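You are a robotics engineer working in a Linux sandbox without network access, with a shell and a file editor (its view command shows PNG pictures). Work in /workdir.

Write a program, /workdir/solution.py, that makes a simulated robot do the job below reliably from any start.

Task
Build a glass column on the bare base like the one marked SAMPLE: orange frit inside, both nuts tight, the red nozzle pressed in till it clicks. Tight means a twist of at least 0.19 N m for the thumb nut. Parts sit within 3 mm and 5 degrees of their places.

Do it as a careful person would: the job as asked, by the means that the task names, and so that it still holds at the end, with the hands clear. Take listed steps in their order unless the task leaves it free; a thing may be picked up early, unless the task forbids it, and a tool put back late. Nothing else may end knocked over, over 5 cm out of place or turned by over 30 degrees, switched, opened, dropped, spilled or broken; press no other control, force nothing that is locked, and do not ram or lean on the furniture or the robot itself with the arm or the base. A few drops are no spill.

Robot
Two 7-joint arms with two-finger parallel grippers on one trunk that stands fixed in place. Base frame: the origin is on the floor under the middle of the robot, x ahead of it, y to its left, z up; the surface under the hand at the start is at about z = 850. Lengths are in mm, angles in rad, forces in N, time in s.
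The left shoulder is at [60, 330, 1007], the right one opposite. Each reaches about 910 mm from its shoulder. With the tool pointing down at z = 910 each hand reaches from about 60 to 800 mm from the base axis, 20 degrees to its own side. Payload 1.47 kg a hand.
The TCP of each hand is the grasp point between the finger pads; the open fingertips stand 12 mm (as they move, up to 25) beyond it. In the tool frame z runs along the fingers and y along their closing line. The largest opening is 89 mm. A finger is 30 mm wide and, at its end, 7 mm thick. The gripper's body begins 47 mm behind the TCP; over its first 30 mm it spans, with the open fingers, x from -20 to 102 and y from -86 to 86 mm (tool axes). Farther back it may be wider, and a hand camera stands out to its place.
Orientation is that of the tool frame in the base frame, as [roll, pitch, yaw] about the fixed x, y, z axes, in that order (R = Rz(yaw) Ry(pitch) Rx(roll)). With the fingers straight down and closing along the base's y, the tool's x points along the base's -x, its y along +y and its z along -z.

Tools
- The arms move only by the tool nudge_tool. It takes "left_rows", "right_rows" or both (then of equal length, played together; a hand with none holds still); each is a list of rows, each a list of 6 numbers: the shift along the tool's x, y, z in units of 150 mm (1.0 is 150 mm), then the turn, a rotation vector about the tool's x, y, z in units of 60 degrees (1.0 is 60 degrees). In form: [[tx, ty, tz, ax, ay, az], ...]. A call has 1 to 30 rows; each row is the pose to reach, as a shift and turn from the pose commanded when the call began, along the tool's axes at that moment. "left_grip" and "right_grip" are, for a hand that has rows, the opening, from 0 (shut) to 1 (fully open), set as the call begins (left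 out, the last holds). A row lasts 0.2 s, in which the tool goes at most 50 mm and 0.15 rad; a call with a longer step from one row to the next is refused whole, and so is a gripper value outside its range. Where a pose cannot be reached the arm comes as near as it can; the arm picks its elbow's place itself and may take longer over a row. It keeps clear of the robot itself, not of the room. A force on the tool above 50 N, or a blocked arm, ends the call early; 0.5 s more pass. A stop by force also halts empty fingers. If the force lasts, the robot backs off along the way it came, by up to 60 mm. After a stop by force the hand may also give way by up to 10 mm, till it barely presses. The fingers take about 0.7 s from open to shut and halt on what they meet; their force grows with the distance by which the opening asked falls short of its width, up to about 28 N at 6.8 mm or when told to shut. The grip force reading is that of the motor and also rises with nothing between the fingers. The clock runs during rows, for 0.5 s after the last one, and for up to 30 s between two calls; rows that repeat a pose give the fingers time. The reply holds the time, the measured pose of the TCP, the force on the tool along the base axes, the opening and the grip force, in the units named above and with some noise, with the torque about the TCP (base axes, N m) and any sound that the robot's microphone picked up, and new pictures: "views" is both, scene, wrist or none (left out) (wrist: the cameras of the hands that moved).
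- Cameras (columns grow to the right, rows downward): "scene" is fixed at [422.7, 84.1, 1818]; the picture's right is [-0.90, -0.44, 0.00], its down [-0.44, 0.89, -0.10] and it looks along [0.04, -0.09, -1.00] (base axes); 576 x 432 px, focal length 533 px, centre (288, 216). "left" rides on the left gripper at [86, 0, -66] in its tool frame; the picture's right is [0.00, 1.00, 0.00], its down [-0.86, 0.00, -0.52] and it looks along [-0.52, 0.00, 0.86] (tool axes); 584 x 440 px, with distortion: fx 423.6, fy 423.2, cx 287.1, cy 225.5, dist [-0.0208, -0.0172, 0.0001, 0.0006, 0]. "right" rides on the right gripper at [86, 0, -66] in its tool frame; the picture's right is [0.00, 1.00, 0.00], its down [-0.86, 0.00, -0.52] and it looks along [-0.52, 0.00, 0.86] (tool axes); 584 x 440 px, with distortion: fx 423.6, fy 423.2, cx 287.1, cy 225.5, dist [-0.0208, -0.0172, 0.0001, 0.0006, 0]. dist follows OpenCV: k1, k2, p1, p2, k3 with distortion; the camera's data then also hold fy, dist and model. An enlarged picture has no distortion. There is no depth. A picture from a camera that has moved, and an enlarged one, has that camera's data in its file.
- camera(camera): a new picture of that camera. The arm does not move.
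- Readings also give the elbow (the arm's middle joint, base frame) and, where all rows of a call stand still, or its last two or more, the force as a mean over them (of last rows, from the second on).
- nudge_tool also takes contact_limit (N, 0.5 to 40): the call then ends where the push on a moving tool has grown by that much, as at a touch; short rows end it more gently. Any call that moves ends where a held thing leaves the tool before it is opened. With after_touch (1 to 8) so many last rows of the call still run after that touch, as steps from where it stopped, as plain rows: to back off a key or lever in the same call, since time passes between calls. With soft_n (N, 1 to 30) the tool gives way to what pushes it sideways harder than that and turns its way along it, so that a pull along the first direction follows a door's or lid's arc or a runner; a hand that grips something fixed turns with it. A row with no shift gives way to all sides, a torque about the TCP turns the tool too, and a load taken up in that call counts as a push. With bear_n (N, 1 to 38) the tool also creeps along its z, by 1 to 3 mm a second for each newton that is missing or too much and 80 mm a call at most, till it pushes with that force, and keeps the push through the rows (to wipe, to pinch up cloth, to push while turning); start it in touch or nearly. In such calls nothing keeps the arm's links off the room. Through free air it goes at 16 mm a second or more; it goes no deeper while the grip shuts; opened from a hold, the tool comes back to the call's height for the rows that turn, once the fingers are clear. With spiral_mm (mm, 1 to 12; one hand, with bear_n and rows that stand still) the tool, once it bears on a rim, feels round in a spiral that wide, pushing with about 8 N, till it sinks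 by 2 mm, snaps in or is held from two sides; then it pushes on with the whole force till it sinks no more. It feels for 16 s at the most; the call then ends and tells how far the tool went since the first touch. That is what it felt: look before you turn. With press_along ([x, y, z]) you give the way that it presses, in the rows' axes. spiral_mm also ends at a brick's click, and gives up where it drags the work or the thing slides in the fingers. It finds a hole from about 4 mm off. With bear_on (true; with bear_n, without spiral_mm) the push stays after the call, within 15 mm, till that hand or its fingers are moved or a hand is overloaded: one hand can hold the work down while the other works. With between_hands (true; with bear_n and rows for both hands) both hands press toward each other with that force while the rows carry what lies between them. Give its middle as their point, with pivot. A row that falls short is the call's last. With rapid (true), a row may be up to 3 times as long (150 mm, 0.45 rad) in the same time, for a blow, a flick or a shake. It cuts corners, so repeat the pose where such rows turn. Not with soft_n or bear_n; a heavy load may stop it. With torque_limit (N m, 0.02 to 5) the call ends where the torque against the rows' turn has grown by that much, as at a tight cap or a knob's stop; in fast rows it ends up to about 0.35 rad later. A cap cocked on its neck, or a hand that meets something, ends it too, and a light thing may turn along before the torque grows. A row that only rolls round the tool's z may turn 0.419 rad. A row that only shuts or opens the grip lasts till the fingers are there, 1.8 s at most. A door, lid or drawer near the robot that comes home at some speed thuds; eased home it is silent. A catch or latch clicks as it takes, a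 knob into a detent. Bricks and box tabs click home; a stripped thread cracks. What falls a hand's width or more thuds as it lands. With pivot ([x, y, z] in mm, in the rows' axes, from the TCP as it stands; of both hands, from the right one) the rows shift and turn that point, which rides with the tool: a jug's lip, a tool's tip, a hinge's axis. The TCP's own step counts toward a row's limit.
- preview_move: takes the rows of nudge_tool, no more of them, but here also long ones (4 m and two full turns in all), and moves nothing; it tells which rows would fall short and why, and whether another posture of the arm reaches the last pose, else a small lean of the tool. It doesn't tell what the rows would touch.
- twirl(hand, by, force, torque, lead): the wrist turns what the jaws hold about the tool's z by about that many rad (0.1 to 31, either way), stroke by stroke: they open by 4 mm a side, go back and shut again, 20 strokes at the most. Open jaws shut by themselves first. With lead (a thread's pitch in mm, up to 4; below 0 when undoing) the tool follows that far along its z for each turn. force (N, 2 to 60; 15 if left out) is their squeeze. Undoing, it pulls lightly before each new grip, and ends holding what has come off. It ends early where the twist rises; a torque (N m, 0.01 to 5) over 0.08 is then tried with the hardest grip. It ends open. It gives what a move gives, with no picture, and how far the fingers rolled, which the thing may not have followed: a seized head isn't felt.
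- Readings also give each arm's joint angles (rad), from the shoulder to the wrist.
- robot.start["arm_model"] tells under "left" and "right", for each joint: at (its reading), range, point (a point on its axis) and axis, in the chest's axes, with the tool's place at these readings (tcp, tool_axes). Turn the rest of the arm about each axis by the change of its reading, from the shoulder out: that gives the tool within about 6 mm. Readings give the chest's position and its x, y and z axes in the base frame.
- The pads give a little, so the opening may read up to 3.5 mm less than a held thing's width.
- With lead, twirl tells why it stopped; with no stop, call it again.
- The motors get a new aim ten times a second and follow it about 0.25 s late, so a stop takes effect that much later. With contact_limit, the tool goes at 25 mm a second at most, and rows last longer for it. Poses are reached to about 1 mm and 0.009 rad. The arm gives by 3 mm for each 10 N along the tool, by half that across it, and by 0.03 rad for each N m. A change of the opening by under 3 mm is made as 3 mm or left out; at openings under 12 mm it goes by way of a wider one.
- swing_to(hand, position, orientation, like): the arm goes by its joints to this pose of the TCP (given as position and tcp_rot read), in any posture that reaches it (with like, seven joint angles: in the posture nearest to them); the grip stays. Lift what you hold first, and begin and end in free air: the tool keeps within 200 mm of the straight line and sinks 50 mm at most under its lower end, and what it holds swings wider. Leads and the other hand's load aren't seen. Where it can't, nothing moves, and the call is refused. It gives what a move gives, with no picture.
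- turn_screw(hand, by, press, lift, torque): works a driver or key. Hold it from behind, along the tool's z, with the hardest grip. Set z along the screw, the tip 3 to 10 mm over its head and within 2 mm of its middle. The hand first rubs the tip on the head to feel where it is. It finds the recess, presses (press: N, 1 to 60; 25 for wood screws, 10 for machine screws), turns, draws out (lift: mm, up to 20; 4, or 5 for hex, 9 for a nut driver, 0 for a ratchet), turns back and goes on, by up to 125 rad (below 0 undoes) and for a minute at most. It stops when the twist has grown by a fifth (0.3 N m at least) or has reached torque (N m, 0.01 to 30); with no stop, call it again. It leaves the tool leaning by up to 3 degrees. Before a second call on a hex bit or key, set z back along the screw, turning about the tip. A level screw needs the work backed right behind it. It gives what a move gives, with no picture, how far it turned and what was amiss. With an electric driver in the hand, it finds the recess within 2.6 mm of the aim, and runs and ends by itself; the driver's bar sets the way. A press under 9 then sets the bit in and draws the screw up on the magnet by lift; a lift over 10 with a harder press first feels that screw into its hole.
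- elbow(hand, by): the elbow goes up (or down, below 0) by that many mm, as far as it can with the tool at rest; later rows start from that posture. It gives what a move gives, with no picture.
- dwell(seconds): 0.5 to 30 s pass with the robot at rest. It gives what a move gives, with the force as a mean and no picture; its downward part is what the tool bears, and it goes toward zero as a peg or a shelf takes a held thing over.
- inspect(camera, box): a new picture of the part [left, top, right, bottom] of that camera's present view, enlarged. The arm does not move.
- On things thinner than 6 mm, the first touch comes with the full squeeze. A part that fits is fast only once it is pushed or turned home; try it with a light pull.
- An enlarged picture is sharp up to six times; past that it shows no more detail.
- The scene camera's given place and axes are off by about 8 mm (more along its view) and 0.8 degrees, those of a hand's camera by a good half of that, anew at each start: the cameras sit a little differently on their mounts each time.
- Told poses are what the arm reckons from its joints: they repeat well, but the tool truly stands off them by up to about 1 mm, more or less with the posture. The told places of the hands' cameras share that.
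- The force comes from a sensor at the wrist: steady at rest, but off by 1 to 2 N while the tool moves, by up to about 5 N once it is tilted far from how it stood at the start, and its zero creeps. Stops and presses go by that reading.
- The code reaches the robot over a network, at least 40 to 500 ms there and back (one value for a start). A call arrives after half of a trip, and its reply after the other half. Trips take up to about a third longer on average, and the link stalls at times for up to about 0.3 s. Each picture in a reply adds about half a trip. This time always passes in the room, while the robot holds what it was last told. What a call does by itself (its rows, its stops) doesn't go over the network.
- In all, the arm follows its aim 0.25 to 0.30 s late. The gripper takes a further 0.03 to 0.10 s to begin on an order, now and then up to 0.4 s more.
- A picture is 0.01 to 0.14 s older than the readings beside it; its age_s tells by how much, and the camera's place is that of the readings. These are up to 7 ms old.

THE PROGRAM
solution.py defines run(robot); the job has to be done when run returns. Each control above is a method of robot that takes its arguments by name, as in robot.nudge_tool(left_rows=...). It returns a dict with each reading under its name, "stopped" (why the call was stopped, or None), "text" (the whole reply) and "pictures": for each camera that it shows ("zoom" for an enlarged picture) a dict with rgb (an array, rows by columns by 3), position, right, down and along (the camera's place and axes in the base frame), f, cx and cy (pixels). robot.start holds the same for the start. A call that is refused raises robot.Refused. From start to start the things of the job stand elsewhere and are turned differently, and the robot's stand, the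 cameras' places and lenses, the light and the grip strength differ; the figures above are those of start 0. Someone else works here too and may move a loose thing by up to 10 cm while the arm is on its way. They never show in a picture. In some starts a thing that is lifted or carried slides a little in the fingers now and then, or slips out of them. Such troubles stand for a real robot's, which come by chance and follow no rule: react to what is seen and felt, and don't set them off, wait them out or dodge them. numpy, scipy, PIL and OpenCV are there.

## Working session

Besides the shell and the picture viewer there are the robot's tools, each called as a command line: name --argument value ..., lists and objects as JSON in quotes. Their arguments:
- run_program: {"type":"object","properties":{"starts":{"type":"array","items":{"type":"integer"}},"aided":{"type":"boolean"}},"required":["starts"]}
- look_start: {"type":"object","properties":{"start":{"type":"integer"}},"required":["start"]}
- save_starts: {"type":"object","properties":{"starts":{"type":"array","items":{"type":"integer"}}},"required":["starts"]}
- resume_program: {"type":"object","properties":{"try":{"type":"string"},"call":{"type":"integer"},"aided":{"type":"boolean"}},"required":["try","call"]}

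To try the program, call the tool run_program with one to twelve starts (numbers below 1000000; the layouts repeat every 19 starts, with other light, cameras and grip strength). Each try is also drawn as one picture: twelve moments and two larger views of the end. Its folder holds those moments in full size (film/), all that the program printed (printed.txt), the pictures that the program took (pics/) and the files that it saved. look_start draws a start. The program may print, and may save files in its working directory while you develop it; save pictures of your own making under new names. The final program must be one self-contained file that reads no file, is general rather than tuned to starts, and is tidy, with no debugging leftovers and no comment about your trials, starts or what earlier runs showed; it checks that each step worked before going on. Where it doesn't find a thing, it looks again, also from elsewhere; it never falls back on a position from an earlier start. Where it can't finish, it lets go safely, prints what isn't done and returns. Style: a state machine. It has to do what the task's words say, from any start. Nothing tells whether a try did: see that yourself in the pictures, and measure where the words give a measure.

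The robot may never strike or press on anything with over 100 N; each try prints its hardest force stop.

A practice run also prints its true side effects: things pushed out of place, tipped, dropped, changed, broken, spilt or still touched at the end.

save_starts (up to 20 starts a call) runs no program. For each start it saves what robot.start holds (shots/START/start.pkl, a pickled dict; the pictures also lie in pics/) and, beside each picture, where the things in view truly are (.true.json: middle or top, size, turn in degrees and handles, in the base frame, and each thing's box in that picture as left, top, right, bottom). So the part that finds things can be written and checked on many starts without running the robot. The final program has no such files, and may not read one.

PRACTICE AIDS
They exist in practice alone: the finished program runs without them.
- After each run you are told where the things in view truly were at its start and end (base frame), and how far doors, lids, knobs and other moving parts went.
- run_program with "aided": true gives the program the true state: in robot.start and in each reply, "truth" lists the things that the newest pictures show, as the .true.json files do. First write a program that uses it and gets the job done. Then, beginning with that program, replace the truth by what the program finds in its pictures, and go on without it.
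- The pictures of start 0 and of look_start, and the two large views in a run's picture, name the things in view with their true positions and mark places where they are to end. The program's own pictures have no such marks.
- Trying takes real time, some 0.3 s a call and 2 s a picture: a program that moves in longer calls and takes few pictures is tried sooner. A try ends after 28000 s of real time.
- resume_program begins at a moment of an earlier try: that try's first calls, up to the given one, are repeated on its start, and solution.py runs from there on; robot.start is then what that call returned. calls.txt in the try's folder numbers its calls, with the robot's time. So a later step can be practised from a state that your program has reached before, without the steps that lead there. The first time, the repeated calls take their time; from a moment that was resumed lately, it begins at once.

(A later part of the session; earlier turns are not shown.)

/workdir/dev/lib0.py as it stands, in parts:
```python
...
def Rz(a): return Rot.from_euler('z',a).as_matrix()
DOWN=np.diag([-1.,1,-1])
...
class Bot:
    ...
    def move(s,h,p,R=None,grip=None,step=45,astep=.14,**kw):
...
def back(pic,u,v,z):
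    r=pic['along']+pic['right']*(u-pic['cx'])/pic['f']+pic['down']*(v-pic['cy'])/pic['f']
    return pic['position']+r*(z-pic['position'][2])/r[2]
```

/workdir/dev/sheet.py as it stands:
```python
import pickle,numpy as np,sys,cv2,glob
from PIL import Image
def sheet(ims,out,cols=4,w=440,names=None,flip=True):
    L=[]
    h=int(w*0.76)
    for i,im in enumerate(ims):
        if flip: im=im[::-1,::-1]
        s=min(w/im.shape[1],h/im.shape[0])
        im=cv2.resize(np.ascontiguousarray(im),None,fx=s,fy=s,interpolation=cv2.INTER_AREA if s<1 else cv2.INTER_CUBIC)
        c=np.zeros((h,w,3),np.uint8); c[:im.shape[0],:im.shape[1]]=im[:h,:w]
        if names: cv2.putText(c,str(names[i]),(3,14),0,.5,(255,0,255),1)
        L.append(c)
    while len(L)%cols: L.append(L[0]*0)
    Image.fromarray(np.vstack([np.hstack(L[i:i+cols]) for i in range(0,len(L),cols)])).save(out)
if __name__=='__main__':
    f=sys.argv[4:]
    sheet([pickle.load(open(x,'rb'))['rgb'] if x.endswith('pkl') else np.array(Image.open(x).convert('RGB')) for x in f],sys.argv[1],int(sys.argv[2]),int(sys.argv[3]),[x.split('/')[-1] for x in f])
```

run_program --starts '[7]'

```text
start 7: the program ran to its end; ended at 53 s after 47 calls; force stops 0; side effects: none; picture: runs/005_start7/film.png
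truly, at the start (base frame, mm): column base middle [625.0, -105.0, 927.0], turned -82.0 degrees; outlet block middle [447.0, -355.0, 866.0], turned 76.0 degrees; seal ring middle [431.0, 7.0, 854.0], turned 15.0 degrees; column tube middle [477.0, -94.0, 892.0], turned -49.0 degrees; frit middle [715.0, -112.0, 858.0], turned -162.0 degrees; inlet block middle [481.0, -182.0, 862.0], turned -115.0 degrees; thumb nut middle [702.0, 186.0, 858.0], turned -129.0 degrees; thumb nut middle [543.0, -270.0, 858.0], turned 89.0 degrees; inlet nozzle middle [495.0, 9.0, 865.0], turned -30.0 degrees; column parts board middle [600.0, 115.0, 858.0], turned -90.0 degrees
truly, at the end (base frame, mm): column base middle [625.0, -105.0, 927.0], turned -82.0 degrees; outlet block middle [447.0, -355.0, 866.0], turned 76.0 degrees; seal ring middle [431.0, 7.0, 854.0], turned 15.0 degrees; column tube middle [477.0, -94.0, 892.0], turned -49.0 degrees; frit middle [715.0, -112.0, 858.0], turned -162.0 degrees; inlet block middle [481.0, -182.0, 862.0], turned -115.0 degrees; thumb nut middle [702.0, 186.0, 858.0], turned -129.0 degrees; thumb nut middle [543.0, -270.0, 858.0], turned 89.0 degrees; inlet nozzle middle [495.0, 9.0, 865.0], turned -30.0 degrees; column parts board middle [600.0, 115.0, 858.0], turned -90.0 degrees; lab cleaner bottle trigger middle [793.0, -345.0, 1030.0], turned to -0.0 degrees (shut 0.0, open 20.0); beaker middle [810.0, -20.0, 898.0], turned -90.0 degrees; dial middle [830.0, -130.0, 898.0], turned to 0.0 degrees (shut 0.0, open 355.0); sponge middle [800.0, -240.0, 866.0]; kitchen timer middle [830.0, -130.0, 867.0], turned -90.0 degrees
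truly, parts that move: lab cleaner bottle trigger turns from 0 (shut) to 20 (open) degrees: -0 at the start, -0 to -0 on the way, -0 at the end; dial turns from 0 (shut) to 355 (open) degrees: 0 at the start, 0 to 0 on the way, 0 at the end
left hand would fall short: row 13 (row 13: joint 1, 7 at its end (1 is at the shoulder); short by 8.0 mm and 0.105 rad; another posture of the arm reaches the last pose)
{'stopped': None, 'text': 'every row is in reach', 'every row is in reach': '', 'pictures': {}}
[ 440.          104.72959731 1209.30565724] [ 439.3  104.4 1209.9] [0.138, -0.319, -0.04, 1.957, 0.929, 1.452, 1.574]
1 88.3 0.0
0.55 48.5 0.1
0.3 26.4 0.0
0 0.0 22.4
0 33.2 [449.5, -119.6, 1080.2] [-3.136, 0.007, 1.576] [-0.1, 0.0, 0.1]
0 34.2 [449.5, -119.6, 1080.2] [-3.137, 0.005, 1.576] [-0.3, 0.0, 0.2]
0.3 35.2 [449.5, -119.6, 1080.2] [-3.137, 0.005, 1.576] [-0.2, 0.1, 0.2]
0.3 36.3 [449.5, -119.6, 1080.2] [-3.137, 0.005, 1.576] [-0.2, 0.0, 0.1]
0.3 37.3 [449.5, -119.6, 1080.2] [-3.136, 0.007, 1.576] [-0.1, 0.1, 0.1]
0.3 38.3 [450.6, -118.5, 1080.0] [-3.136, 0.007, 1.576] [0.0, 0.1, -0.1]
0.3 39.3 [450.5, -118.6, 1080.1] [-3.136, 0.005, 1.576] [-0.2, 0.0, 0.2]
0.3 40.4 [450.5, -118.6, 1080.1] [-3.136, 0.007, 1.576] [-0.1, 0.1, 0.2]
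-0.3 41.4 [450.5, -118.6, 1080.1] [-3.136, 0.007, 1.576] [0.0, 0.1, 0.0]
-0.3 42.4 [450.5, -118.6, 1080.1] [-3.136, 0.007, 1.576] [-0.1, 0.0, 0.0]
-0.3 43.4 [450.5, -118.6, 1080.1] [-3.136, 0.007, 1.576] [-0.3, -0.2, 0.1]
-0.3 44.4 [450.6, -119.6, 1080.1] [-3.137, 0.005, 1.576] [0.1, -0.2, -0.1]
-0.3 45.4 [450.6, -119.5, 1080.1] [-3.136, 0.007, 1.576] [0.1, -0.1, -0.1]
-0.3 46.5 [450.6, -119.5, 1080.2] [-3.136, 0.007, 1.576] [0.1, -0.1, 0.0]
1 47.5 [450.6, -119.5, 1080.2] [-3.136, 0.005, 1.576] [0.0, -0.1, -0.1]
-1 48.5 [450.6, -119.5, 1080.2] [-3.136, 0.007, 1.576] [0.1, 0.1, 0.0]
2 49.5 [450.3, -118.7, 1080.2] [-3.136, 0.007, 1.576] [-0.1, 0.1, -0.1]
-2 50.5 [450.4, -119.8, 1080.1] [-3.136, 0.005, 1.576] [0.1, 0.1, 0.0]
0 51.6 [450.4, -119.6, 1080.1] [-3.137, 0.007, 1.576] [0.1, -0.1, -0.1]
0 52.6 [450.4, -119.6, 1080.1] [-3.137, 0.007, 1.576] [0.1, 0.0, 0.1]
```

```bash
cd /workdir; cat runs/005_start7/printed.txt | head -20 | cut -c1-900; python3 dev/sheet.py v/a.png 3 584 runs/005_start7/{side1,sidez,front1,front0.3,own1,own0.3}.pkl
```

```text
left hand would fall short: row 13 (row 13: joint 1, 7 at its end (1 is at the shoulder); short by 8.0 mm and 0.105 rad; another posture of the arm reaches the last pose)
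{'stopped': None, 'text': 'every row is in reach', 'every row is in reach': '', 'pictures': {}}
[ 440.          104.72959731 1209.30565724] [ 439.3  104.4 1209.9] [0.138, -0.319, -0.04, 1.957, 0.929, 1.452, 1.574]
1 88.3 0.0
0.55 48.5 0.1
0.3 26.4 0.0
0 0.0 22.4
0 33.2 [449.5, -119.6, 1080.2] [-3.136, 0.007, 1.576] [-0.1, 0.0, 0.1]
0 34.2 [449.5, -119.6, 1080.2] [-3.137, 0.005, 1.576] [-0.3, 0.0, 0.2]
0.3 35.2 [449.5, -119.6, 1080.2] [-3.137, 0.005, 1.576] [-0.2, 0.1, 0.2]
0.3 36.3 [449.5, -119.6, 1080.2] [-3.137, 0.005, 1.576] [-0.2, 0.0, 0.1]
0.3 37.3 [449.5, -119.6, 1080.2] [-3.136, 0.007, 1.576] [-0.1, 0.1, 0.1]
0.3 38.3 [450.6, -118.5, 1080.0] [-3.136, 0.007, 1.576] [0.0, 0.1, -0.1]
0.3 39.3 [450.5, -118.6, 1080.1] [-3.136, 0.005, 1.576] [-0.2, 0.0, 0.2]
0.3 40.4 [450.5, -118.6, 1080.1] [-3.136, 0.007, 1.576] [-0.1, 0.1, 0.2]
-0.3 41.4 [450.5, -118.6, 1080.1] [-3.136, 0.007, 1.576] [0.0, 0.1, 0.0]
-0.3 42.4 [450.5, -118.6, 1080.1] [-3.136, 0.007, 1.576] [-0.1, 0.0, 0.0]
-0.3 43.4 [450.5, -118.6, 1080.1] [-3.136, 0.007, 1.576] [-0.3, -0.2, 0.1]
-0.3 44.4 [450.6, -119.6, 1080.1] [-3.137, 0.005, 1.576] [0.1, -0.2, -0.1]
-0.3 45.4 [450.6, -119.5, 1080.1] [-3.136, 0.007, 1.576] [0.1, -0.1, -0.1]
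```

View /workdir/v/a.png

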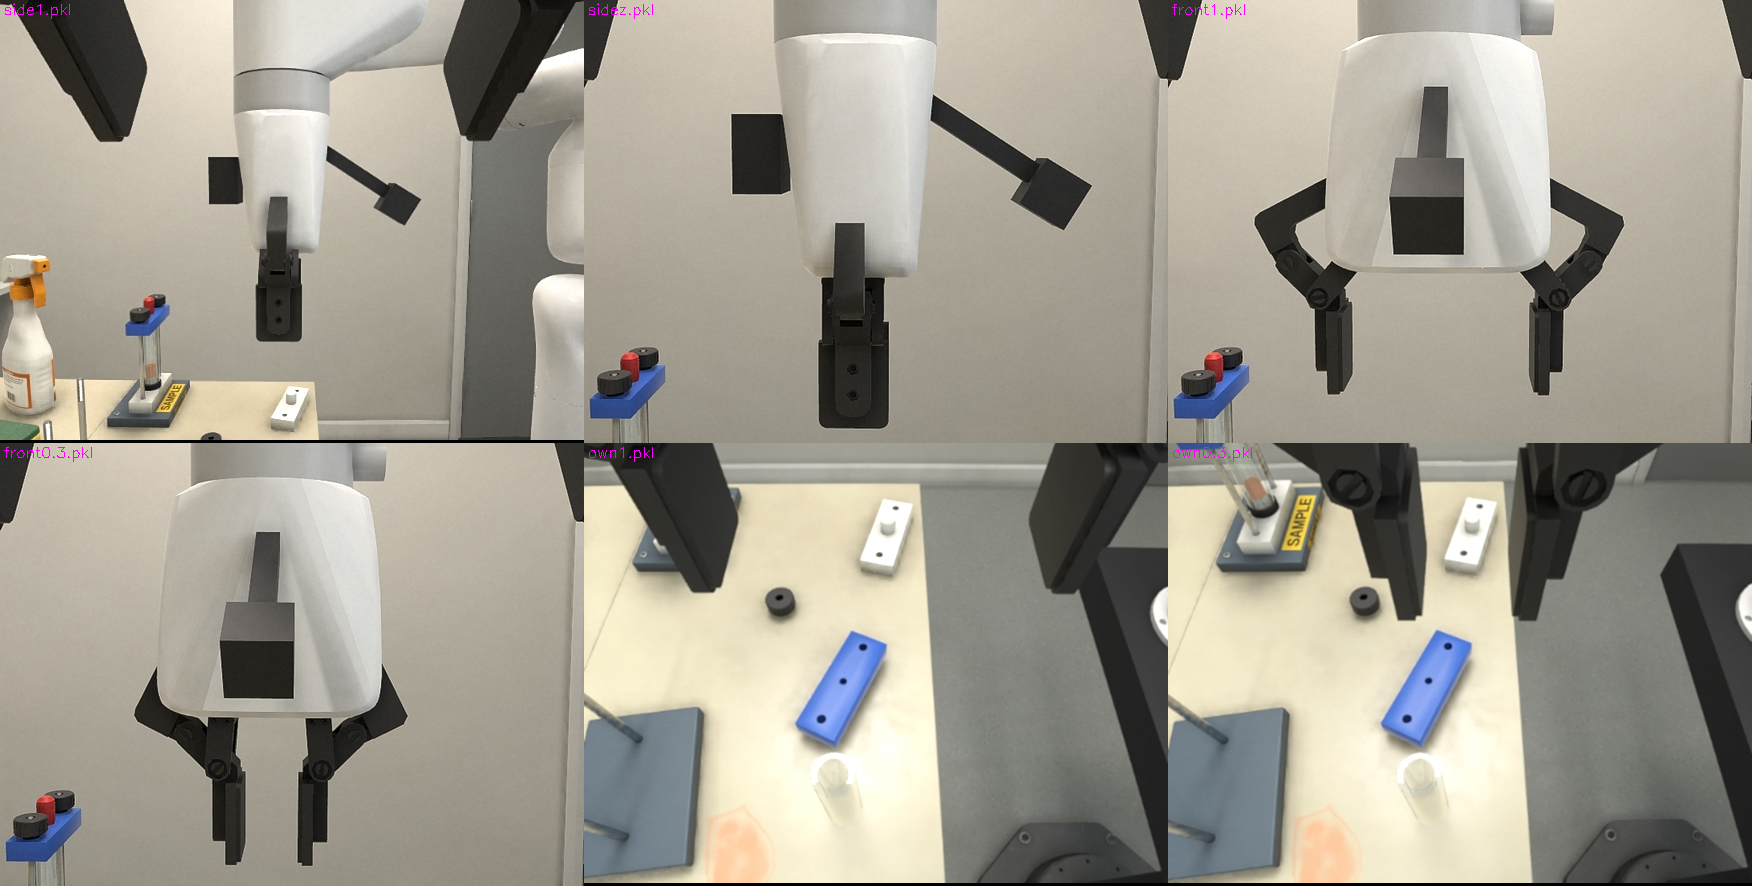

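```bash
cd /workdir; cat > dev/meas.py <<'E'
exec(open('dev/lib0.py').read())
np.set_printoptions(precision=1,suppress=True)
def tool(pic,u,v,ax,val):
    H,W=pic['rgb'].shape[:2]; u=W-1-u; v=H-1-v
    rd=pic['reading']; p=np.array(rd['right_position']); R=Rot.from_euler('xyz',rd['right_tcp_rot']).as_matrix()
    r=pic['along']+pic['right']*(u-pic['cx'])/pic['f']+pic['down']*(v-pic['cy'])/pic['f']
    o=R.T@(pic['position']-p); r=R.T@r
    return o+r*(val-o[ax])/r[ax]
L=lambda n:pickle.load(open(f'runs/005_start7/{n}.pkl','rb'))
s=L('sidez')
for n,(u,v,y) in dict(tipL=(819,428,20),tipR=(888,428,20),plateTop=(819,342,20),ribL=(835,380,27),ribR=(869,380,27),ribEnd=(852,417,27),bodyBL=(805,268,40),bodyBR=(917,268,40),bodyB=(850,277,45),bodyTL=(775,40,10),bodyTR=(936,40,10),bodyML=(790,160,20),bodyMR=(927,160,20),boxTL=(732,114,15),boxBL=(732,194,15),camB=(1064,229,14),camR=(1091,186,14),camL=(1012,196,-14),camT=(1047,158,14),stalk=(932,120,0)).items():
    print(n,tool(s,u-584,v,1,y))
s=L('front0.3')
for n,(u,v,x) in dict(tipRin=(301,865,16),tipRout=(312,865,16),ribR=(327,841,8),pivR=(334,768,12),knR=(407,716,6),knR2=(392,735,6),knR3=(365,740,8),bodyR=(381,700,15),bodyL=(158,700,15),knL=(135,716,6),tipLout=(226,864,16),ribL=(213,841,8)).items():
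    print(n,tool(s,u,v-443,0,x))
s=L('front1')
for n,(u,v,x) in dict(tipRout=(1549,394,16),ribR=(1563,371,8),pivR=(1571,298,12),knR=(1624,218,6),knR2=(1620,238,6),knL=(1255,218,6)).items():
    print(n,tool(s,u-1168,v,0,x))
# parts
def P(n): return pickle.load(open(f'runs/004_start7/{n}.pkl','rb'))
def blobs(n,z,f):
    p=P(n); m=f(p['rgb'].astype(float)).astype(np.uint8)
    cs,_=cv2.findContours(m,cv2.RETR_LIST,cv2.CHAIN_APPROX_NONE)
    for c in cs:
        if len(c)<50: continue
        q=np.array([back(p,u,v,z)[:2] for u,v in c[:,0]],np.float32)
        print(n,z,np.round(np.r_[cv2.fitEllipse(q)[:2]],2),np.round(cv2.minAreaRect(q)[1],2))
np.set_printoptions(precision=2)
blobs('inlet block0',874,lambda a:a[...,2]-a[...,0]>60)
blobs('outlet block0',868,lambda a:a[...,1]<165)
blobs('seal ring0',858,lambda a:a[...,1]<90)
blobs('thumb nut0',866,lambda a:a[...,1]<100)
E
python3 dev/meas.py; python3 - <<'E'
import sys; sys.path.insert(0,'/workdir/dev')
from sheet import *
P=lambda n: pickle.load(open(f'/workdir/runs/004_start7/{n}.pkl','rb'))['rgb'][::-1,::-1]
sheet([P('rods1')[150:330,400:584],P('thumb nut0')[170:310,200:384],P('column tube0')[110:330,150:440],P('inlet nozzle1')[250:410,190:400],P('inlet block0')[190:370,250:490],P('outlet block1')[130:280,200:400]],'/workdir/v/a.png',3,520,flip=False)
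E
```

```text
tipL [-14.8  20.   24.9]
tipR [16.  20.  24.9]
plateTop [-14.4  20.  -14.3]
ribL [-7.  27.   0.6]
ribR [ 7.7 27.   0.6]
ribEnd [ 0.2 27.  17.1]
bodyBL [-18.1  40.  -50.7]
bodyBR [ 27.6  40.  -50.6]
bodyB [  0.5  45.  -47.9]
bodyTL [ -33.3   10.  -146.5]
bodyTR [  37.2   10.  -146.4]
bodyML [-26.1  20.  -94.3]
bodyMR [ 32.8  20.  -94.2]
boxTL [ -51.7   15.  -114.2]
boxBL [-52.5  15.  -79.3]
camB [ 94.   14.  -63.5]
camR [105.5  14.  -82.5]
camL [ 75.9 -14.  -76.2]
camT [ 85.9  14.  -94.8]
stalk [  36.3    0.  -112. ]
tipRin [ 16.  -15.5  23.6]
tipRout [ 16.  -20.5  23.6]
ribR [  8.  -27.5  15.2]
pivR [ 12.  -30.2 -20.1]
knR [  6.  -63.8 -43. ]
knR2 [  6.  -57.1 -34.1]
knR3 [  8.  -44.5 -32.1]
bodyR [ 15.  -50.7 -51.6]
bodyL [ 15.   48.4 -51.3]
knL [  6.   60.7 -42.5]
tipLout [16.  18.4 23.3]
ribL [ 8.  25.1 15.4]
tipRout [ 16.  -50.7  11.4]
ribR [  8.  -58.    3.4]
pivR [ 12.  -60.6 -31.5]
knR [  6.  -85.2 -67. ]
knR2 [  6.  -83.5 -57.9]
knL [  6.   81.9 -67.3]
inlet block0 874 [ 490.51 -155.11    6.19    6.68] [6.21 6.61]
inlet block0 874 [ 476.57 -184.48    4.1     4.67] [4.51 3.99]
inlet block0 874 [ 463.57 -213.75    6.2     6.87] [6.87 6.11]
inlet block0 874 [ 476.87 -184.57   34.16  109.59] [85.19 30.7 ]
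outlet block0 868 [ 450.43 -326.37    6.4     6.46] [6.36 6.43]
outlet block0 868 [ 444.17 -300.73    0.31    6.07] [5.77 0.38]
outlet block0 868 [ 434.94 -388.7     6.37    6.38] [6.35 6.3 ]
outlet block0 868 [ 444.78 -348.2    45.16   96.51] [96.54 50.11]
outlet block0 868 [ 403.   -317.31    9.14   92.56] [11.23 63.98]
seal ring0 858 [425.58   4.12  13.05  13.63] [14. 13.]
seal ring0 858 [426.02   4.23  26.27  27.05] [27.04 26.29]
thumb nut0 866 [ 539.   -272.14   24.01   24.12] [24.79 24.21]
```

View /workdir/v/a.png

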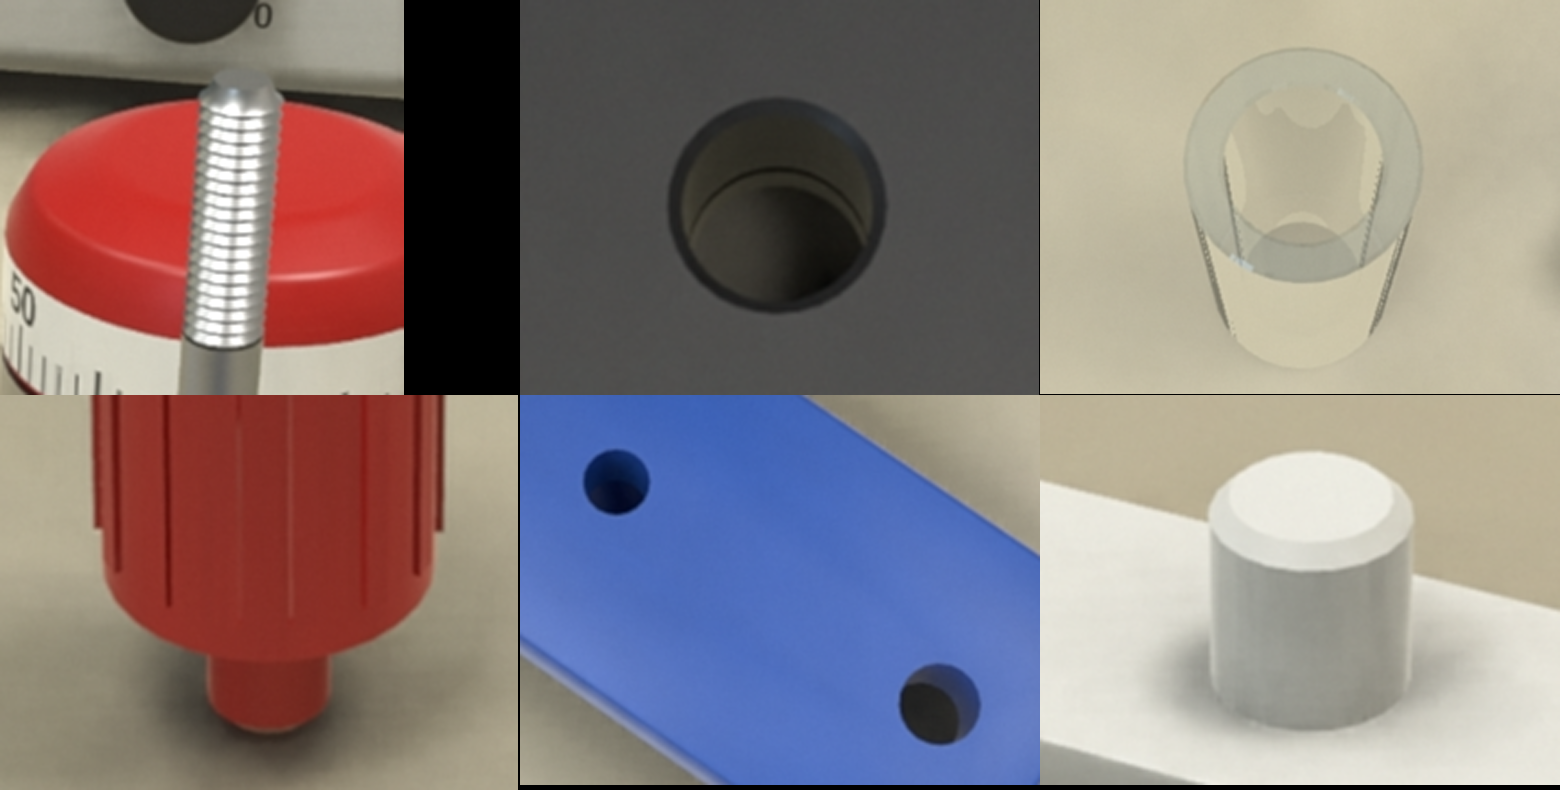

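```bash
cd /workdir; cat dev/lib0.py > solution.py; cat >> solution.py <<'E'
def run(robot):
    b=Bot(robot)
    P=np.array([520,-150,1080.])
    b.move('right',P,Rz(-1.57)@DOWN,grip=.4)
    log=[]; cmd=np.zeros(3)
    def go(tag,d,n=1,**kw):
        nonlocal cmd
        d=np.array(d,float); cmd=cmd+d
        b.last=robot.nudge_tool(right_rows=[[*map(float,d/150*k/n),0,0,0] for k in range(1,n+1)],**kw)
        log.append((tag,cmd.copy(),b.last['right_position'],b.last['right_tcp_rot'],b.last['right_joint angles'],b.last['clock']))
    go('0',[0,0,0])
    for i in range(14): go('x',[.5,0,0])
    for i in range(14): go('-x',[-.5,0,0])
    for i in range(5): go('up',[0,0,-10]); go('dn',[0,0,10])
    for i in range(10): go('z',[0,0,2])
    for i in range(4): go('up',[0,0,-10],5,contact_limit=3); go('dnc',[0,0,10],10,contact_limit=3)
    for i in range(8): go('softy',[0,.5,0],soft_n=3)
    for i in range(3): go('y',[0,30,0]); go('-y',[0,-30,0]); go('-y',[0,-30,0]); go('y',[0,30,0])
    pickle.dump(log,open('log.pkl','wb'))
E
```

```text
(no output)
```

run_program --starts '[7]' --aided true

```text
start 7: the program ran to its end; ended at 93 s after 78 calls; force stops 0; side effects: none; picture: runs/006_start7/film.png
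truly, at the start (base frame, mm): column base middle [625.0, -105.0, 927.0], turned -82.0 degrees; outlet block middle [447.0, -355.0, 866.0], turned 76.0 degrees; seal ring middle [431.0, 7.0, 854.0], turned 15.0 degrees; column tube middle [477.0, -94.0, 892.0], turned -49.0 degrees; frit middle [715.0, -112.0, 858.0], turned -162.0 degrees; inlet block middle [481.0, -182.0, 862.0], turned -115.0 degrees; thumb nut middle [702.0, 186.0, 858.0], turned -129.0 degrees; thumb nut middle [543.0, -270.0, 858.0], turned 89.0 degrees; inlet nozzle middle [495.0, 9.0, 865.0], turned -30.0 degrees; column parts board middle [600.0, 115.0, 858.0], turned -90.0 degrees
truly, at the end (base frame, mm): column base middle [625.0, -105.0, 927.0], turned -82.0 degrees; outlet block middle [447.0, -355.0, 866.0], turned 76.0 degrees; seal ring middle [431.0, 7.0, 854.0], turned 15.0 degrees; column tube middle [477.0, -94.0, 892.0], turned -49.0 degrees; frit middle [715.0, -112.0, 858.0], turned -162.0 degrees; inlet block middle [481.0, -182.0, 862.0], turned -115.0 degrees; thumb nut middle [702.0, 186.0, 858.0], turned -129.0 degrees; thumb nut middle [543.0, -270.0, 858.0], turned 89.0 degrees; inlet nozzle middle [495.0, 9.0, 865.0], turned -30.0 degrees; lab cleaner bottle trigger middle [793.0, -345.0, 1030.0], turned to -0.0 degrees (shut 0.0, open 20.0); column parts board middle [600.0, 115.0, 858.0], turned -90.0 degrees; dial middle [830.0, -130.0, 898.0], turned to 0.0 degrees (shut 0.0, open 355.0); sponge middle [800.0, -240.0, 866.0]; beaker middle [810.0, -20.0, 898.0], turned -90.0 degrees; kitchen timer middle [830.0, -130.0, 867.0], turned -90.0 degrees; lab cleaner bottle middle [820.0, -360.0, 962.0], turned -30.0 degrees
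truly, parts that move: lab cleaner bottle trigger turns from 0 (shut) to 20 (open) degrees: -0 at the start, -0 to -0 on the way, -0 at the end; dial turns from 0 (shut) to 355 (open) degrees: 0 at the start, 0 to 0 on the way, 0 at the end
```

```bash
cd /workdir; python3 - <<'E'
exec(open('dev/lib0.py').read())
np.set_printoptions(precision=1,suppress=True,linewidth=200)
log=pickle.load(open('runs/006_start7/log.pkl','rb'))
R=Rz(-1.57)@DOWN; p0=np.array(log[0][2]); q0=np.array(log[0][4])
for t,c,p,r,q,k in log:
    print(t,*[f'{v:.1f}' for v in c],'|',*[f'{v:.1f}' for v in R.T@(p-p0)-c],'|',*np.round((q-q0)*1000).astype(int))
E
```

```text
0 0.0 0.0 0.0 | 0.0 0.0 0.0 | 0 0 0 0 0 0 0
x 0.5 0.0 0.0 | 0.5 -0.1 0.0 | 2 0 2 -1 0 2 2
x 1.0 0.0 0.0 | -0.1 -0.1 0.1 | 2 0 2 0 0 0 2
x 1.5 0.0 0.0 | 0.4 0.1 -0.1 | 2 1 4 -1 1 2 4
x 2.0 0.0 0.0 | -0.2 0.1 0.0 | 2 1 2 -1 1 2 4
x 2.5 0.0 0.0 | 0.3 -0.1 0.0 | 2 3 4 -3 1 2 6
x 3.0 0.0 0.0 | -0.2 -0.1 0.1 | 2 3 4 -3 1 2 6
x 3.5 0.0 0.0 | 0.3 -0.2 0.0 | 4 3 6 -5 1 2 7
x 4.0 0.0 0.0 | -0.2 -0.2 0.1 | 4 3 6 -5 1 2 7
x 4.5 0.0 0.0 | 0.3 -0.2 0.1 | 4 5 6 -7 3 2 9
x 5.0 0.0 0.0 | -0.3 -0.2 0.2 | 4 5 6 -7 3 2 9
x 5.5 0.0 0.0 | 0.4 -0.2 0.1 | 4 7 7 -7 3 2 9
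x 6.0 0.0 0.0 | -0.1 -0.2 0.2 | 4 7 7 -7 3 2 9
x 6.5 0.0 0.0 | 0.4 -0.4 0.0 | 5 7 7 -8 3 2 11
x 7.0 0.0 0.0 | -0.1 -0.3 0.1 | 5 7 7 -8 3 2 11
-x 6.5 0.0 0.0 | 0.4 -0.3 0.0 | 5 7 7 -8 3 2 11
-x 6.0 0.0 0.0 | -0.1 -0.2 0.3 | 4 7 7 -7 3 2 9
-x 5.5 0.0 0.0 | 0.5 -0.2 0.2 | 4 7 7 -7 3 2 9
-x 5.0 0.0 0.0 | -0.1 0.2 0.0 | 2 5 7 -7 1 2 9
-x 4.5 0.0 0.0 | 0.5 0.2 -0.1 | 2 5 7 -7 3 2 9
-x 4.0 0.0 0.0 | -0.1 -0.1 -0.1 | 2 5 6 -5 1 2 7
-x 3.5 0.0 0.0 | 0.5 -0.2 -0.2 | 2 3 6 -5 1 2 7
-x 3.0 0.0 0.0 | -0.1 0.0 0.2 | 0 3 6 -3 1 2 6
-x 2.5 0.0 0.0 | 0.5 0.0 0.1 | 0 3 6 -3 1 2 6
-x 2.0 0.0 0.0 | -0.2 0.0 0.1 | 0 1 6 -1 1 2 4
-x 1.5 0.0 0.0 | 0.4 0.0 0.0 | 0 1 6 -3 1 2 4
-x 1.0 0.0 0.0 | -0.1 0.1 0.0 | -2 1 4 -1 0 2 2
-x 0.5 0.0 0.0 | 0.5 0.1 -0.1 | -2 1 4 -1 0 2 2
-x 0.0 0.0 0.0 | -0.2 0.3 0.1 | -3 0 4 0 0 0 0
up 0.0 0.0 -10.0 | -0.1 0.2 0.6 | -5 1 6 -29 1 28 0
dn 0.0 0.0 0.0 | -0.3 0.2 0.3 | -7 0 7 0 0 0 0
up 0.0 0.0 -10.0 | -0.4 -0.2 0.0 | -10 1 9 -31 0 30 0
dn 0.0 0.0 0.0 | -0.3 0.2 -0.2 | -10 0 13 0 0 2 0
up 0.0 0.0 -10.0 | -0.4 -0.1 0.3 | -14 1 14 -31 0 30 0
dn 0.0 0.0 0.0 | 0.6 0.0 0.1 | -14 0 18 0 0 2 2
up 0.0 0.0 -10.0 | -0.1 -0.2 0.5 | -17 1 18 -29 0 28 0
dn 0.0 0.0 0.0 | -0.3 -0.0 0.6 | -19 -2 21 2 -2 0 2
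up 0.0 0.0 -10.0 | -0.3 -0.2 0.6 | -21 0 23 -29 0 28 0
dn 0.0 0.0 0.0 | -0.3 -0.0 -0.2 | -22 -2 25 0 -2 2 2
z 0.0 0.0 2.0 | -0.3 -0.0 0.0 | -22 -4 25 7 -2 -5 2
z 0.0 0.0 4.0 | -0.2 -0.1 -0.3 | -22 -4 27 14 -4 -10 2
z 0.0 0.0 6.0 | -0.4 -0.1 -0.4 | -22 -4 27 20 -4 -16 2
z 0.0 0.0 8.0 | -0.3 -0.1 -0.2 | -22 -6 27 27 -4 -23 4
z 0.0 0.0 10.0 | -0.3 -0.1 -0.1 | -22 -6 28 33 -4 -28 4
z 0.0 0.0 12.0 | -0.1 -0.0 0.1 | -22 -6 28 39 -4 -33 4
z 0.0 0.0 14.0 | -0.1 -0.1 0.1 | -24 -6 28 46 -4 -40 4
z 0.0 0.0 16.0 | -0.3 -0.0 0.1 | -24 -7 28 51 -4 -45 4
z 0.0 0.0 18.0 | -0.3 0.1 0.3 | -24 -7 30 58 -4 -52 4
z 0.0 0.0 20.0 | -0.2 0.2 0.5 | -24 -7 30 63 -4 -57 4
up 0.0 0.0 10.0 | -0.1 -0.0 0.1 | -28 -6 32 33 -4 -30 4
dnc 0.0 0.0 20.0 | -0.3 0.1 0.2 | -28 -6 34 63 -4 -57 4
up 0.0 0.0 10.0 | -0.2 -0.1 0.1 | -31 -6 35 33 -4 -30 4
dnc 0.0 0.0 20.0 | -0.1 0.1 0.2 | -31 -7 39 63 -6 -57 4
up 0.0 0.0 10.0 | -0.1 -0.2 0.4 | -35 -6 40 33 -6 -30 4
dnc 0.0 0.0 20.0 | -0.1 -0.0 -0.1 | -36 -7 42 63 -6 -56 4
up 0.0 0.0 10.0 | -0.2 -0.1 -0.1 | -38 -6 44 33 -6 -30 4
dnc 0.0 0.0 20.0 | -0.2 0.1 -0.2 | -40 -7 46 61 -6 -56 4
softy 0.0 0.5 20.0 | -0.2 -0.4 -0.4 | -40 -7 46 61 -6 -56 4
softy 0.0 1.0 20.0 | -0.1 0.1 -0.2 | -42 -2 46 56 -4 -56 2
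softy 0.0 1.5 20.0 | -0.1 -0.5 -0.2 | -40 -2 46 58 -4 -56 2
softy 0.0 2.0 20.0 | 0.1 0.3 -0.2 | -42 1 44 53 -2 -54 0
softy 0.0 2.5 20.0 | 0.2 -0.3 -0.2 | -42 1 46 53 -2 -54 0
softy 0.0 3.0 20.0 | -0.1 0.3 -0.6 | -43 5 44 49 0 -54 -1
softy 0.0 3.5 20.0 | -0.0 -0.3 -0.6 | -43 5 44 49 0 -54 -1
softy 0.0 4.0 20.0 | -0.0 0.2 -0.2 | -45 8 44 46 1 -52 -3
y 0.0 34.0 20.0 | 0.1 0.2 0.0 | -87 120 34 -80 54 -26 -57
-y 0.0 4.0 20.0 | 0.1 0.0 0.4 | -52 7 53 49 0 -57 -1
-y 0.0 -26.0 20.0 | -0.2 -0.7 0.9 | -29 -105 81 168 -47 -78 58
y 0.0 4.0 20.0 | 0.3 0.2 0.0 | -61 5 61 49 0 -59 -3
y 0.0 34.0 20.0 | 0.5 0.8 0.0 | -103 118 51 -80 52 -30 -57
-y 0.0 4.0 20.0 | 0.4 0.0 0.4 | -68 3 70 53 -2 -61 -1
-y 0.0 -26.0 20.0 | 0.4 0.0 0.8 | -47 -102 98 164 -46 -78 56
y 0.0 4.0 20.0 | -0.3 0.3 0.7 | -78 5 77 49 0 -59 -3
y 0.0 34.0 20.0 | 0.2 0.2 0.6 | -117 115 68 -75 47 -31 -56
-y 0.0 4.0 20.0 | 0.2 0.0 -0.2 | -85 1 88 53 -4 -61 0
-y 0.0 -26.0 20.0 | -0.1 -0.2 0.2 | -64 -103 114 166 -46 -77 54
y 0.0 4.0 20.0 | 0.3 0.4 -0.3 | -94 7 96 46 -2 -56 -1
```

```bash
cd /workdir; mkdir -p src; cat > src/10_geometry.py <<'E'
import itertools

import cv2
import numpy as np
from scipy import ndimage
from scipy.spatial.transform import Rotation

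X, Y, Z = np.eye(3)
DEG = np.pi / 180


# ---------------------------------------------------------------------------
# Geometry. A pose is a 4 x 4 matrix; lengths are in mm.
# ---------------------------------------------------------------------------

def unit(v):
    v = np.asarray(v, float)
    return v / np.maximum(np.linalg.norm(v, axis=-1, keepdims=True), 1e-9)


def turn(vector):
    return Rotation.from_rotvec(vector).as_matrix()


def turn_vector(rotation):
    return Rotation.from_matrix(rotation).as_rotvec()


def angle(a, b):
    return float(np.arctan2(np.linalg.norm(np.cross(a, b)), np.dot(a, b)))


def swing(a, b):
    """The rotation vector of the shortest turn from direction a to b."""
    return unit(np.cross(a, b)) * angle(a, b)


def heading(azimuth):
    return np.array([np.cos(azimuth), np.sin(azimuth), 0.0])


def azimuth_of(v):
    return float(np.arctan2(v[1], v[0]))


def pose(position=(0, 0, 0), rotation=np.eye(3)):
    result = np.eye(4)
    result[:3, :3] = rotation
    result[:3, 3] = position
    return result


def inverse(p):
    return pose(-p[:3, :3].T @ p[:3, 3], p[:3, :3].T)


def shifted(p, by):
    return pose(p[:3, 3] + by, p[:3, :3])


def apply(p, points):
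    return np.asarray(points) @ p[:3, :3].T + p[:3, 3]


def lattice(*axes):
    return np.stack(np.meshgrid(*axes, indexing="ij"), -1).astype(float)
E
cat src/10_geometry.py > solution.py; cat >> solution.py <<'E'
import pickle
class Arm:
    def __init__(s,robot,side,st):
        s.robot=robot; s.side=side; s.st=st
        s.shoulder=np.array([60,330 if side=='left' else -330,1007.])
        p=robot.start['pictures'][side]
        s.mount=inverse(s.pose)@pose(p['position'],np.c_[p['right'],p['down'],p['along']])
    @property
    def pose(s):
        r=s.st[0]; return pose(r[s.side+'_position'],Rotation.from_euler('xyz',r[s.side+'_tcp_rot']).as_matrix())
    def outward(s,p,z):
        d=p-247*z-s.shoulder; return unit(d-(d@z)*z)
    def roll(s,T):
        u=s.outward(T[:3,3],T[:3,2]); return np.arctan2(np.cross(u,T[:3,0])@T[:3,2],u@T[:3,0])
    def stretch(s,T):
        p,z=T[:3,3],T[:3,2]; return np.linalg.norm(p-247*z-76*s.outward(p,z)-s.shoulder)
    def line(s,A,B):
        ra,rb=s.roll(A),s.roll(B); w=swing(A[:3,2],B[:3,2])
        n=int(max(np.linalg.norm(B[:3,3]-A[:3,3])/40,1))
        while True:
            L=[A]
            for t in np.arange(1,n+1)/n:
                p=A[:3,3]*(1-t)+B[:3,3]*t; z=turn(w*t)@A[:3,2]
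                x=turn(z*(ra*(1-t)+rb*t))@s.outward(p,z); L.append(pose(p,np.c_[x,np.cross(z,x),z]))
            if all(np.linalg.norm(turn_vector(a[:3,:3].T@b[:3,:3]))<.145 and np.linalg.norm(a[:3,3]-b[:3,3])<48 for a,b in zip(L,L[1:])): return L[1:]
            n+=1
    def go(s,T,**kw):
        L=s.line(s.pose,T)
        for i in range(0,len(L),30):
            I=inverse(s.pose)
            rows=[[*map(float,(I@p)[:3,3]/150),*map(float,turn_vector((I@p)[:3,:3])/(60*DEG))] for p in L[i:i+30]]
            s.st[0]=s.robot.nudge_tool(**{s.side+'_rows':rows},**kw)
    def look(s,target,dist,az,el):
        al=heading(az)*np.cos(el)-Z*np.sin(el); right=heading(az+np.pi/2)
        return pose(np.array(target)-dist*al,np.c_[right,np.cross(al,right),al])@inverse(s.mount)
SURVEY=[(470,90,0,57),(560,340,55,58),(430,300,125,72),(660,260,180,86),(630,50,205,88),(410,80,235,68),(580,130,295,56)]
def run(robot):
    st=[robot.start]; out=[]
    arms={h:Arm(robot,h,st) for h in('left','right')}
    park=lambda g: pose([270,g*450,1150],turn(Z*g*75*DEG)@np.diag([-1.,1,-1]))
    arms['left'].go(park(1))
    for h,g in(('right',-1),('left',1)):
        a=arms[h]
        for x,y,az,el in (SURVEY if g<0 else SURVEY):
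            T=a.look([x,g*y,850],410 if el>80 else 430,g*az*DEG,el*DEG)
            a.go(T); e=np.linalg.norm(a.pose[:3,3]-T[:3,3])
            if e>4 or st[0]['stopped']: print(h,x,y,'short',e,a.stretch(T),st[0]['stopped'])
            r=robot.camera(camera=h)
            out.append(dict(r['pictures'][h],side=h,reading={k:v for k,v in st[0].items() if k not in('pictures','truth','text')},truth=r.get('truth'),keys=list(r)))
        a.go(park(g))
    r=robot.camera(camera='scene'); out.append(dict(r['pictures']['scene'],side='scene',truth=r.get('truth')))
    pickle.dump(out,open('survey.pkl','wb'))
E
python3 - <<'E'
exec(open('/workdir/solution.py').read())
class R: start=pickle.load(open('/workdir/shots/0/start.pkl','rb'))
a=Arm(R,'left',[R.start])
for x,y,az,el in SURVEY:
    T=a.look([x,y,850],410 if el>80 else 430,az*DEG,el*DEG); print(T[:3,3].round(),a.stretch(T).round(),a.roll(T).round(2))
T=pose([270,450,1150],turn(Z*75*DEG)@np.diag([-1.,1,-1]));print(a.stretch(T),a.roll(T))
E
```

```text
[ 326.   90. 1147.] 474.0 2.41
[ 480.  226. 1149.] 527.0 1.94
[ 466.  249. 1174.] 496.0 0.71
[ 641.  260. 1160.] 528.0 -0.12
[ 603.   37. 1159.] 593.0 -0.9
[ 459.  150. 1169.] 539.0 -1.33
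[ 517.  266. 1144.] 538.0 -2.16
423.8066831324851 2.351741828840569
```

run_program --starts '[2,18]' --aided true

```text
start 2: the program ran to its end; ended at 50 s after 32 calls; force stops 0; side effects: none; picture: runs/007_start2/film.png
truly, at the start (base frame, mm): column base middle [561.0, -381.0, 927.0], turned 137.0 degrees; outlet block middle [695.0, -286.0, 866.0], turned -151.0 degrees; seal ring middle [594.0, 47.0, 870.0], turned -164.0 degrees; column tube middle [762.0, -169.0, 892.0], turned 120.0 degrees; frit middle [660.0, -184.0, 858.0], turned -39.0 degrees; inlet block middle [585.0, -189.0, 862.0], turned -23.0 degrees; thumb nut middle [804.0, 88.0, 862.0], turned 79.0 degrees; thumb nut middle [559.0, -75.0, 858.0], turned -35.0 degrees; inlet nozzle middle [530.0, 57.0, 865.0], turned 57.0 degrees; column parts board middle [667.0, 73.0, 858.0], turned -107.0 degrees; tube cap middle [850.0, 250.0, 964.0], turned 175.0 degrees; sample tube middle [850.0, 250.0, 910.0], turned 175.0 degrees; beaker middle [880.0, 30.0, 886.0], turned -90.0 degrees; beaker middle [860.0, -70.0, 898.0], turned -90.0 degrees; tube rack middle [850.0, 250.0, 877.0], turned -90.0 degrees; sample tube middle [850.0, 292.0, 910.0], turned 175.0 degrees
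truly, at the end (base frame, mm): column base middle [561.0, -381.0, 927.0], turned 137.0 degrees; outlet block middle [695.0, -286.0, 866.0], turned -151.0 degrees; seal ring middle [594.0, 47.0, 870.0], turned -164.0 degrees; column tube middle [762.0, -169.0, 892.0], turned 120.0 degrees; frit middle [660.0, -184.0, 858.0], turned -39.0 degrees; inlet block middle [585.0, -189.0, 862.0], turned -23.0 degrees; thumb nut middle [804.0, 88.0, 862.0], turned 79.0 degrees; thumb nut middle [559.0, -75.0, 858.0], turned -35.0 degrees; inlet nozzle middle [530.0, 57.0, 865.0], turned 57.0 degrees
truly, parts that move: lab cleaner bottle trigger turns from 0 (shut) to 20 (open) degrees: -0 at the start, -0 to -0 on the way, -0 at the end; dial turns from 0 (shut) to 355 (open) degrees: 0 at the start, 0 to 0 on the way, 0 at the end

start 18: the program ran to its end; ended at 61 s after 33 calls; force stops 0; side effects: none; picture: runs/007_start18/film.png
truly, at the start (base frame, mm): column base middle [393.0, -440.0, 927.0], turned 169.0 degrees; outlet block middle [496.0, -285.0, 866.0], turned 162.0 degrees; seal ring middle [452.0, -212.0, 854.0], turned -93.0 degrees; column tube middle [348.0, -177.0, 892.0], turned 5.0 degrees; frit middle [600.0, -77.0, 858.0], turned 177.0 degrees; inlet block middle [595.0, -167.0, 862.0], turned 110.0 degrees; thumb nut middle [383.0, 31.0, 861.0], turned 52.0 degrees; thumb nut middle [336.0, -225.0, 858.0], turned -93.0 degrees; inlet nozzle middle [524.0, -185.0, 865.0], turned -82.0 degrees; column parts board middle [474.0, 24.0, 858.0], turned -95.0 degrees; lab cleaner bottle trigger middle [693.0, -445.0, 1030.0], turned to -0.0 degrees (shut 0.0, open 20.0); lab cleaner bottle middle [720.0, -460.0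, 962.0], turned -30.0 degrees; beaker middle [710.0, -120.0, 898.0], turned -90.0 degrees
truly, at the end (base frame, mm): column base middle [393.0, -440.0, 927.0], turned 169.0 degrees; outlet block middle [496.0, -285.0, 866.0], turned 162.0 degrees; seal ring middle [452.0, -212.0, 854.0], turned -93.0 degrees; column tube middle [348.0, -177.0, 892.0], turned 5.0 degrees; frit middle [600.0, -77.0, 858.0], turned 177.0 degrees; inlet block middle [595.0, -167.0, 862.0], turned 110.0 degrees; thumb nut middle [383.0, 31.0, 861.0], turned 52.0 degrees; thumb nut middle [336.0, -225.0, 858.0], turned -93.0 degrees; inlet nozzle middle [524.0, -185.0, 865.0], turned -82.0 degrees
truly, parts that move: lab cleaner bottle trigger turns from 0 (shut) to 20 (open) degrees: -0 at the start, -0 to -0 on the way, -0 at the end; dial turns from 0 (shut) to 355 (open) degrees: 0 at the start, 0 to 0 on the way, 0 at the end; heater dial turns from 0 (shut) to 140 (open) degrees: 0 at the start, 0 to 0 on the way, 0 at the end; balance switch turns from 0 (shut) to 24 (open) degrees: -0 at the start, -0 to -0 on the way, -0 at the end
```

```bash
cd /workdir; ls runs; python3 - <<'E'
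import sys,glob; sys.path.insert(0,'/workdir/dev')
from sheet import *
exec(open('src/10_geometry.py').read())
np.set_printoptions(precision=2,suppress=True)
S=pickle.load(open(glob.glob('runs/*_start2/survey.pkl')[0],'rb'))
sheet([s['rgb'] for s in S],'v/a.png',5,390)
print(S[0]['keys'])
for s in S[:-1]:
    r=s['reading']; h=s['side']
    T=pose(r[h+'_position'],Rotation.from_euler('xyz',r[h+'_tcp_rot']).as_matrix())
    M=inverse(T)@pose(s['position'],np.c_[s['right'],s['down'],s['along']])
    print(h,M[:3,3],turn_vector(M[:3,:3])*1000)
E
```

```text
002_start1
003_start7
004_start7
005_start7
006_start7
007_start18
007_start2
['stopped', 'text', 'taken', 'truth', 'pictures']
right [ 86.31  -0.9  -66.07] [-423.51 -423.13 1530.13]
right [ 85.4  -0.1 -66. ] [-423.84 -424.48 1528.7 ]
right [ 86.37   1.24 -66.28] [-425.06 -427.53 1529.51]
right [ 87.2    0.86 -65.92] [-426.13 -427.17 1529.67]
right [ 87.77   0.74 -65.71] [-428.92 -428.22 1529.92]
right [ 87.85   0.15 -65.82] [-428.91 -427.54 1529.48]
right [ 87.53  -1.3  -66.48] [-426.58 -425.56 1529.82]
left [ 87.89  -1.13 -67.17] [-424.41 -424.9  1531.7 ]
left [ 87.3    0.47 -66.59] [-428.64 -424.81 1531.65]
left [ 86.24   1.18 -66.91] [-429.41 -426.07 1527.96]
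left [ 85.7    0.7  -67.82] [-425.57 -428.47 1529.91]
left [ 85.2   -0.14 -67.36] [-425.54 -426.97 1530.41]
left [ 85.5   -0.41 -66.61] [-423.7  -429.94 1528.71]
left [ 86.38  -1.17 -66.35] [-423.16 -426.29 1531.25]
```

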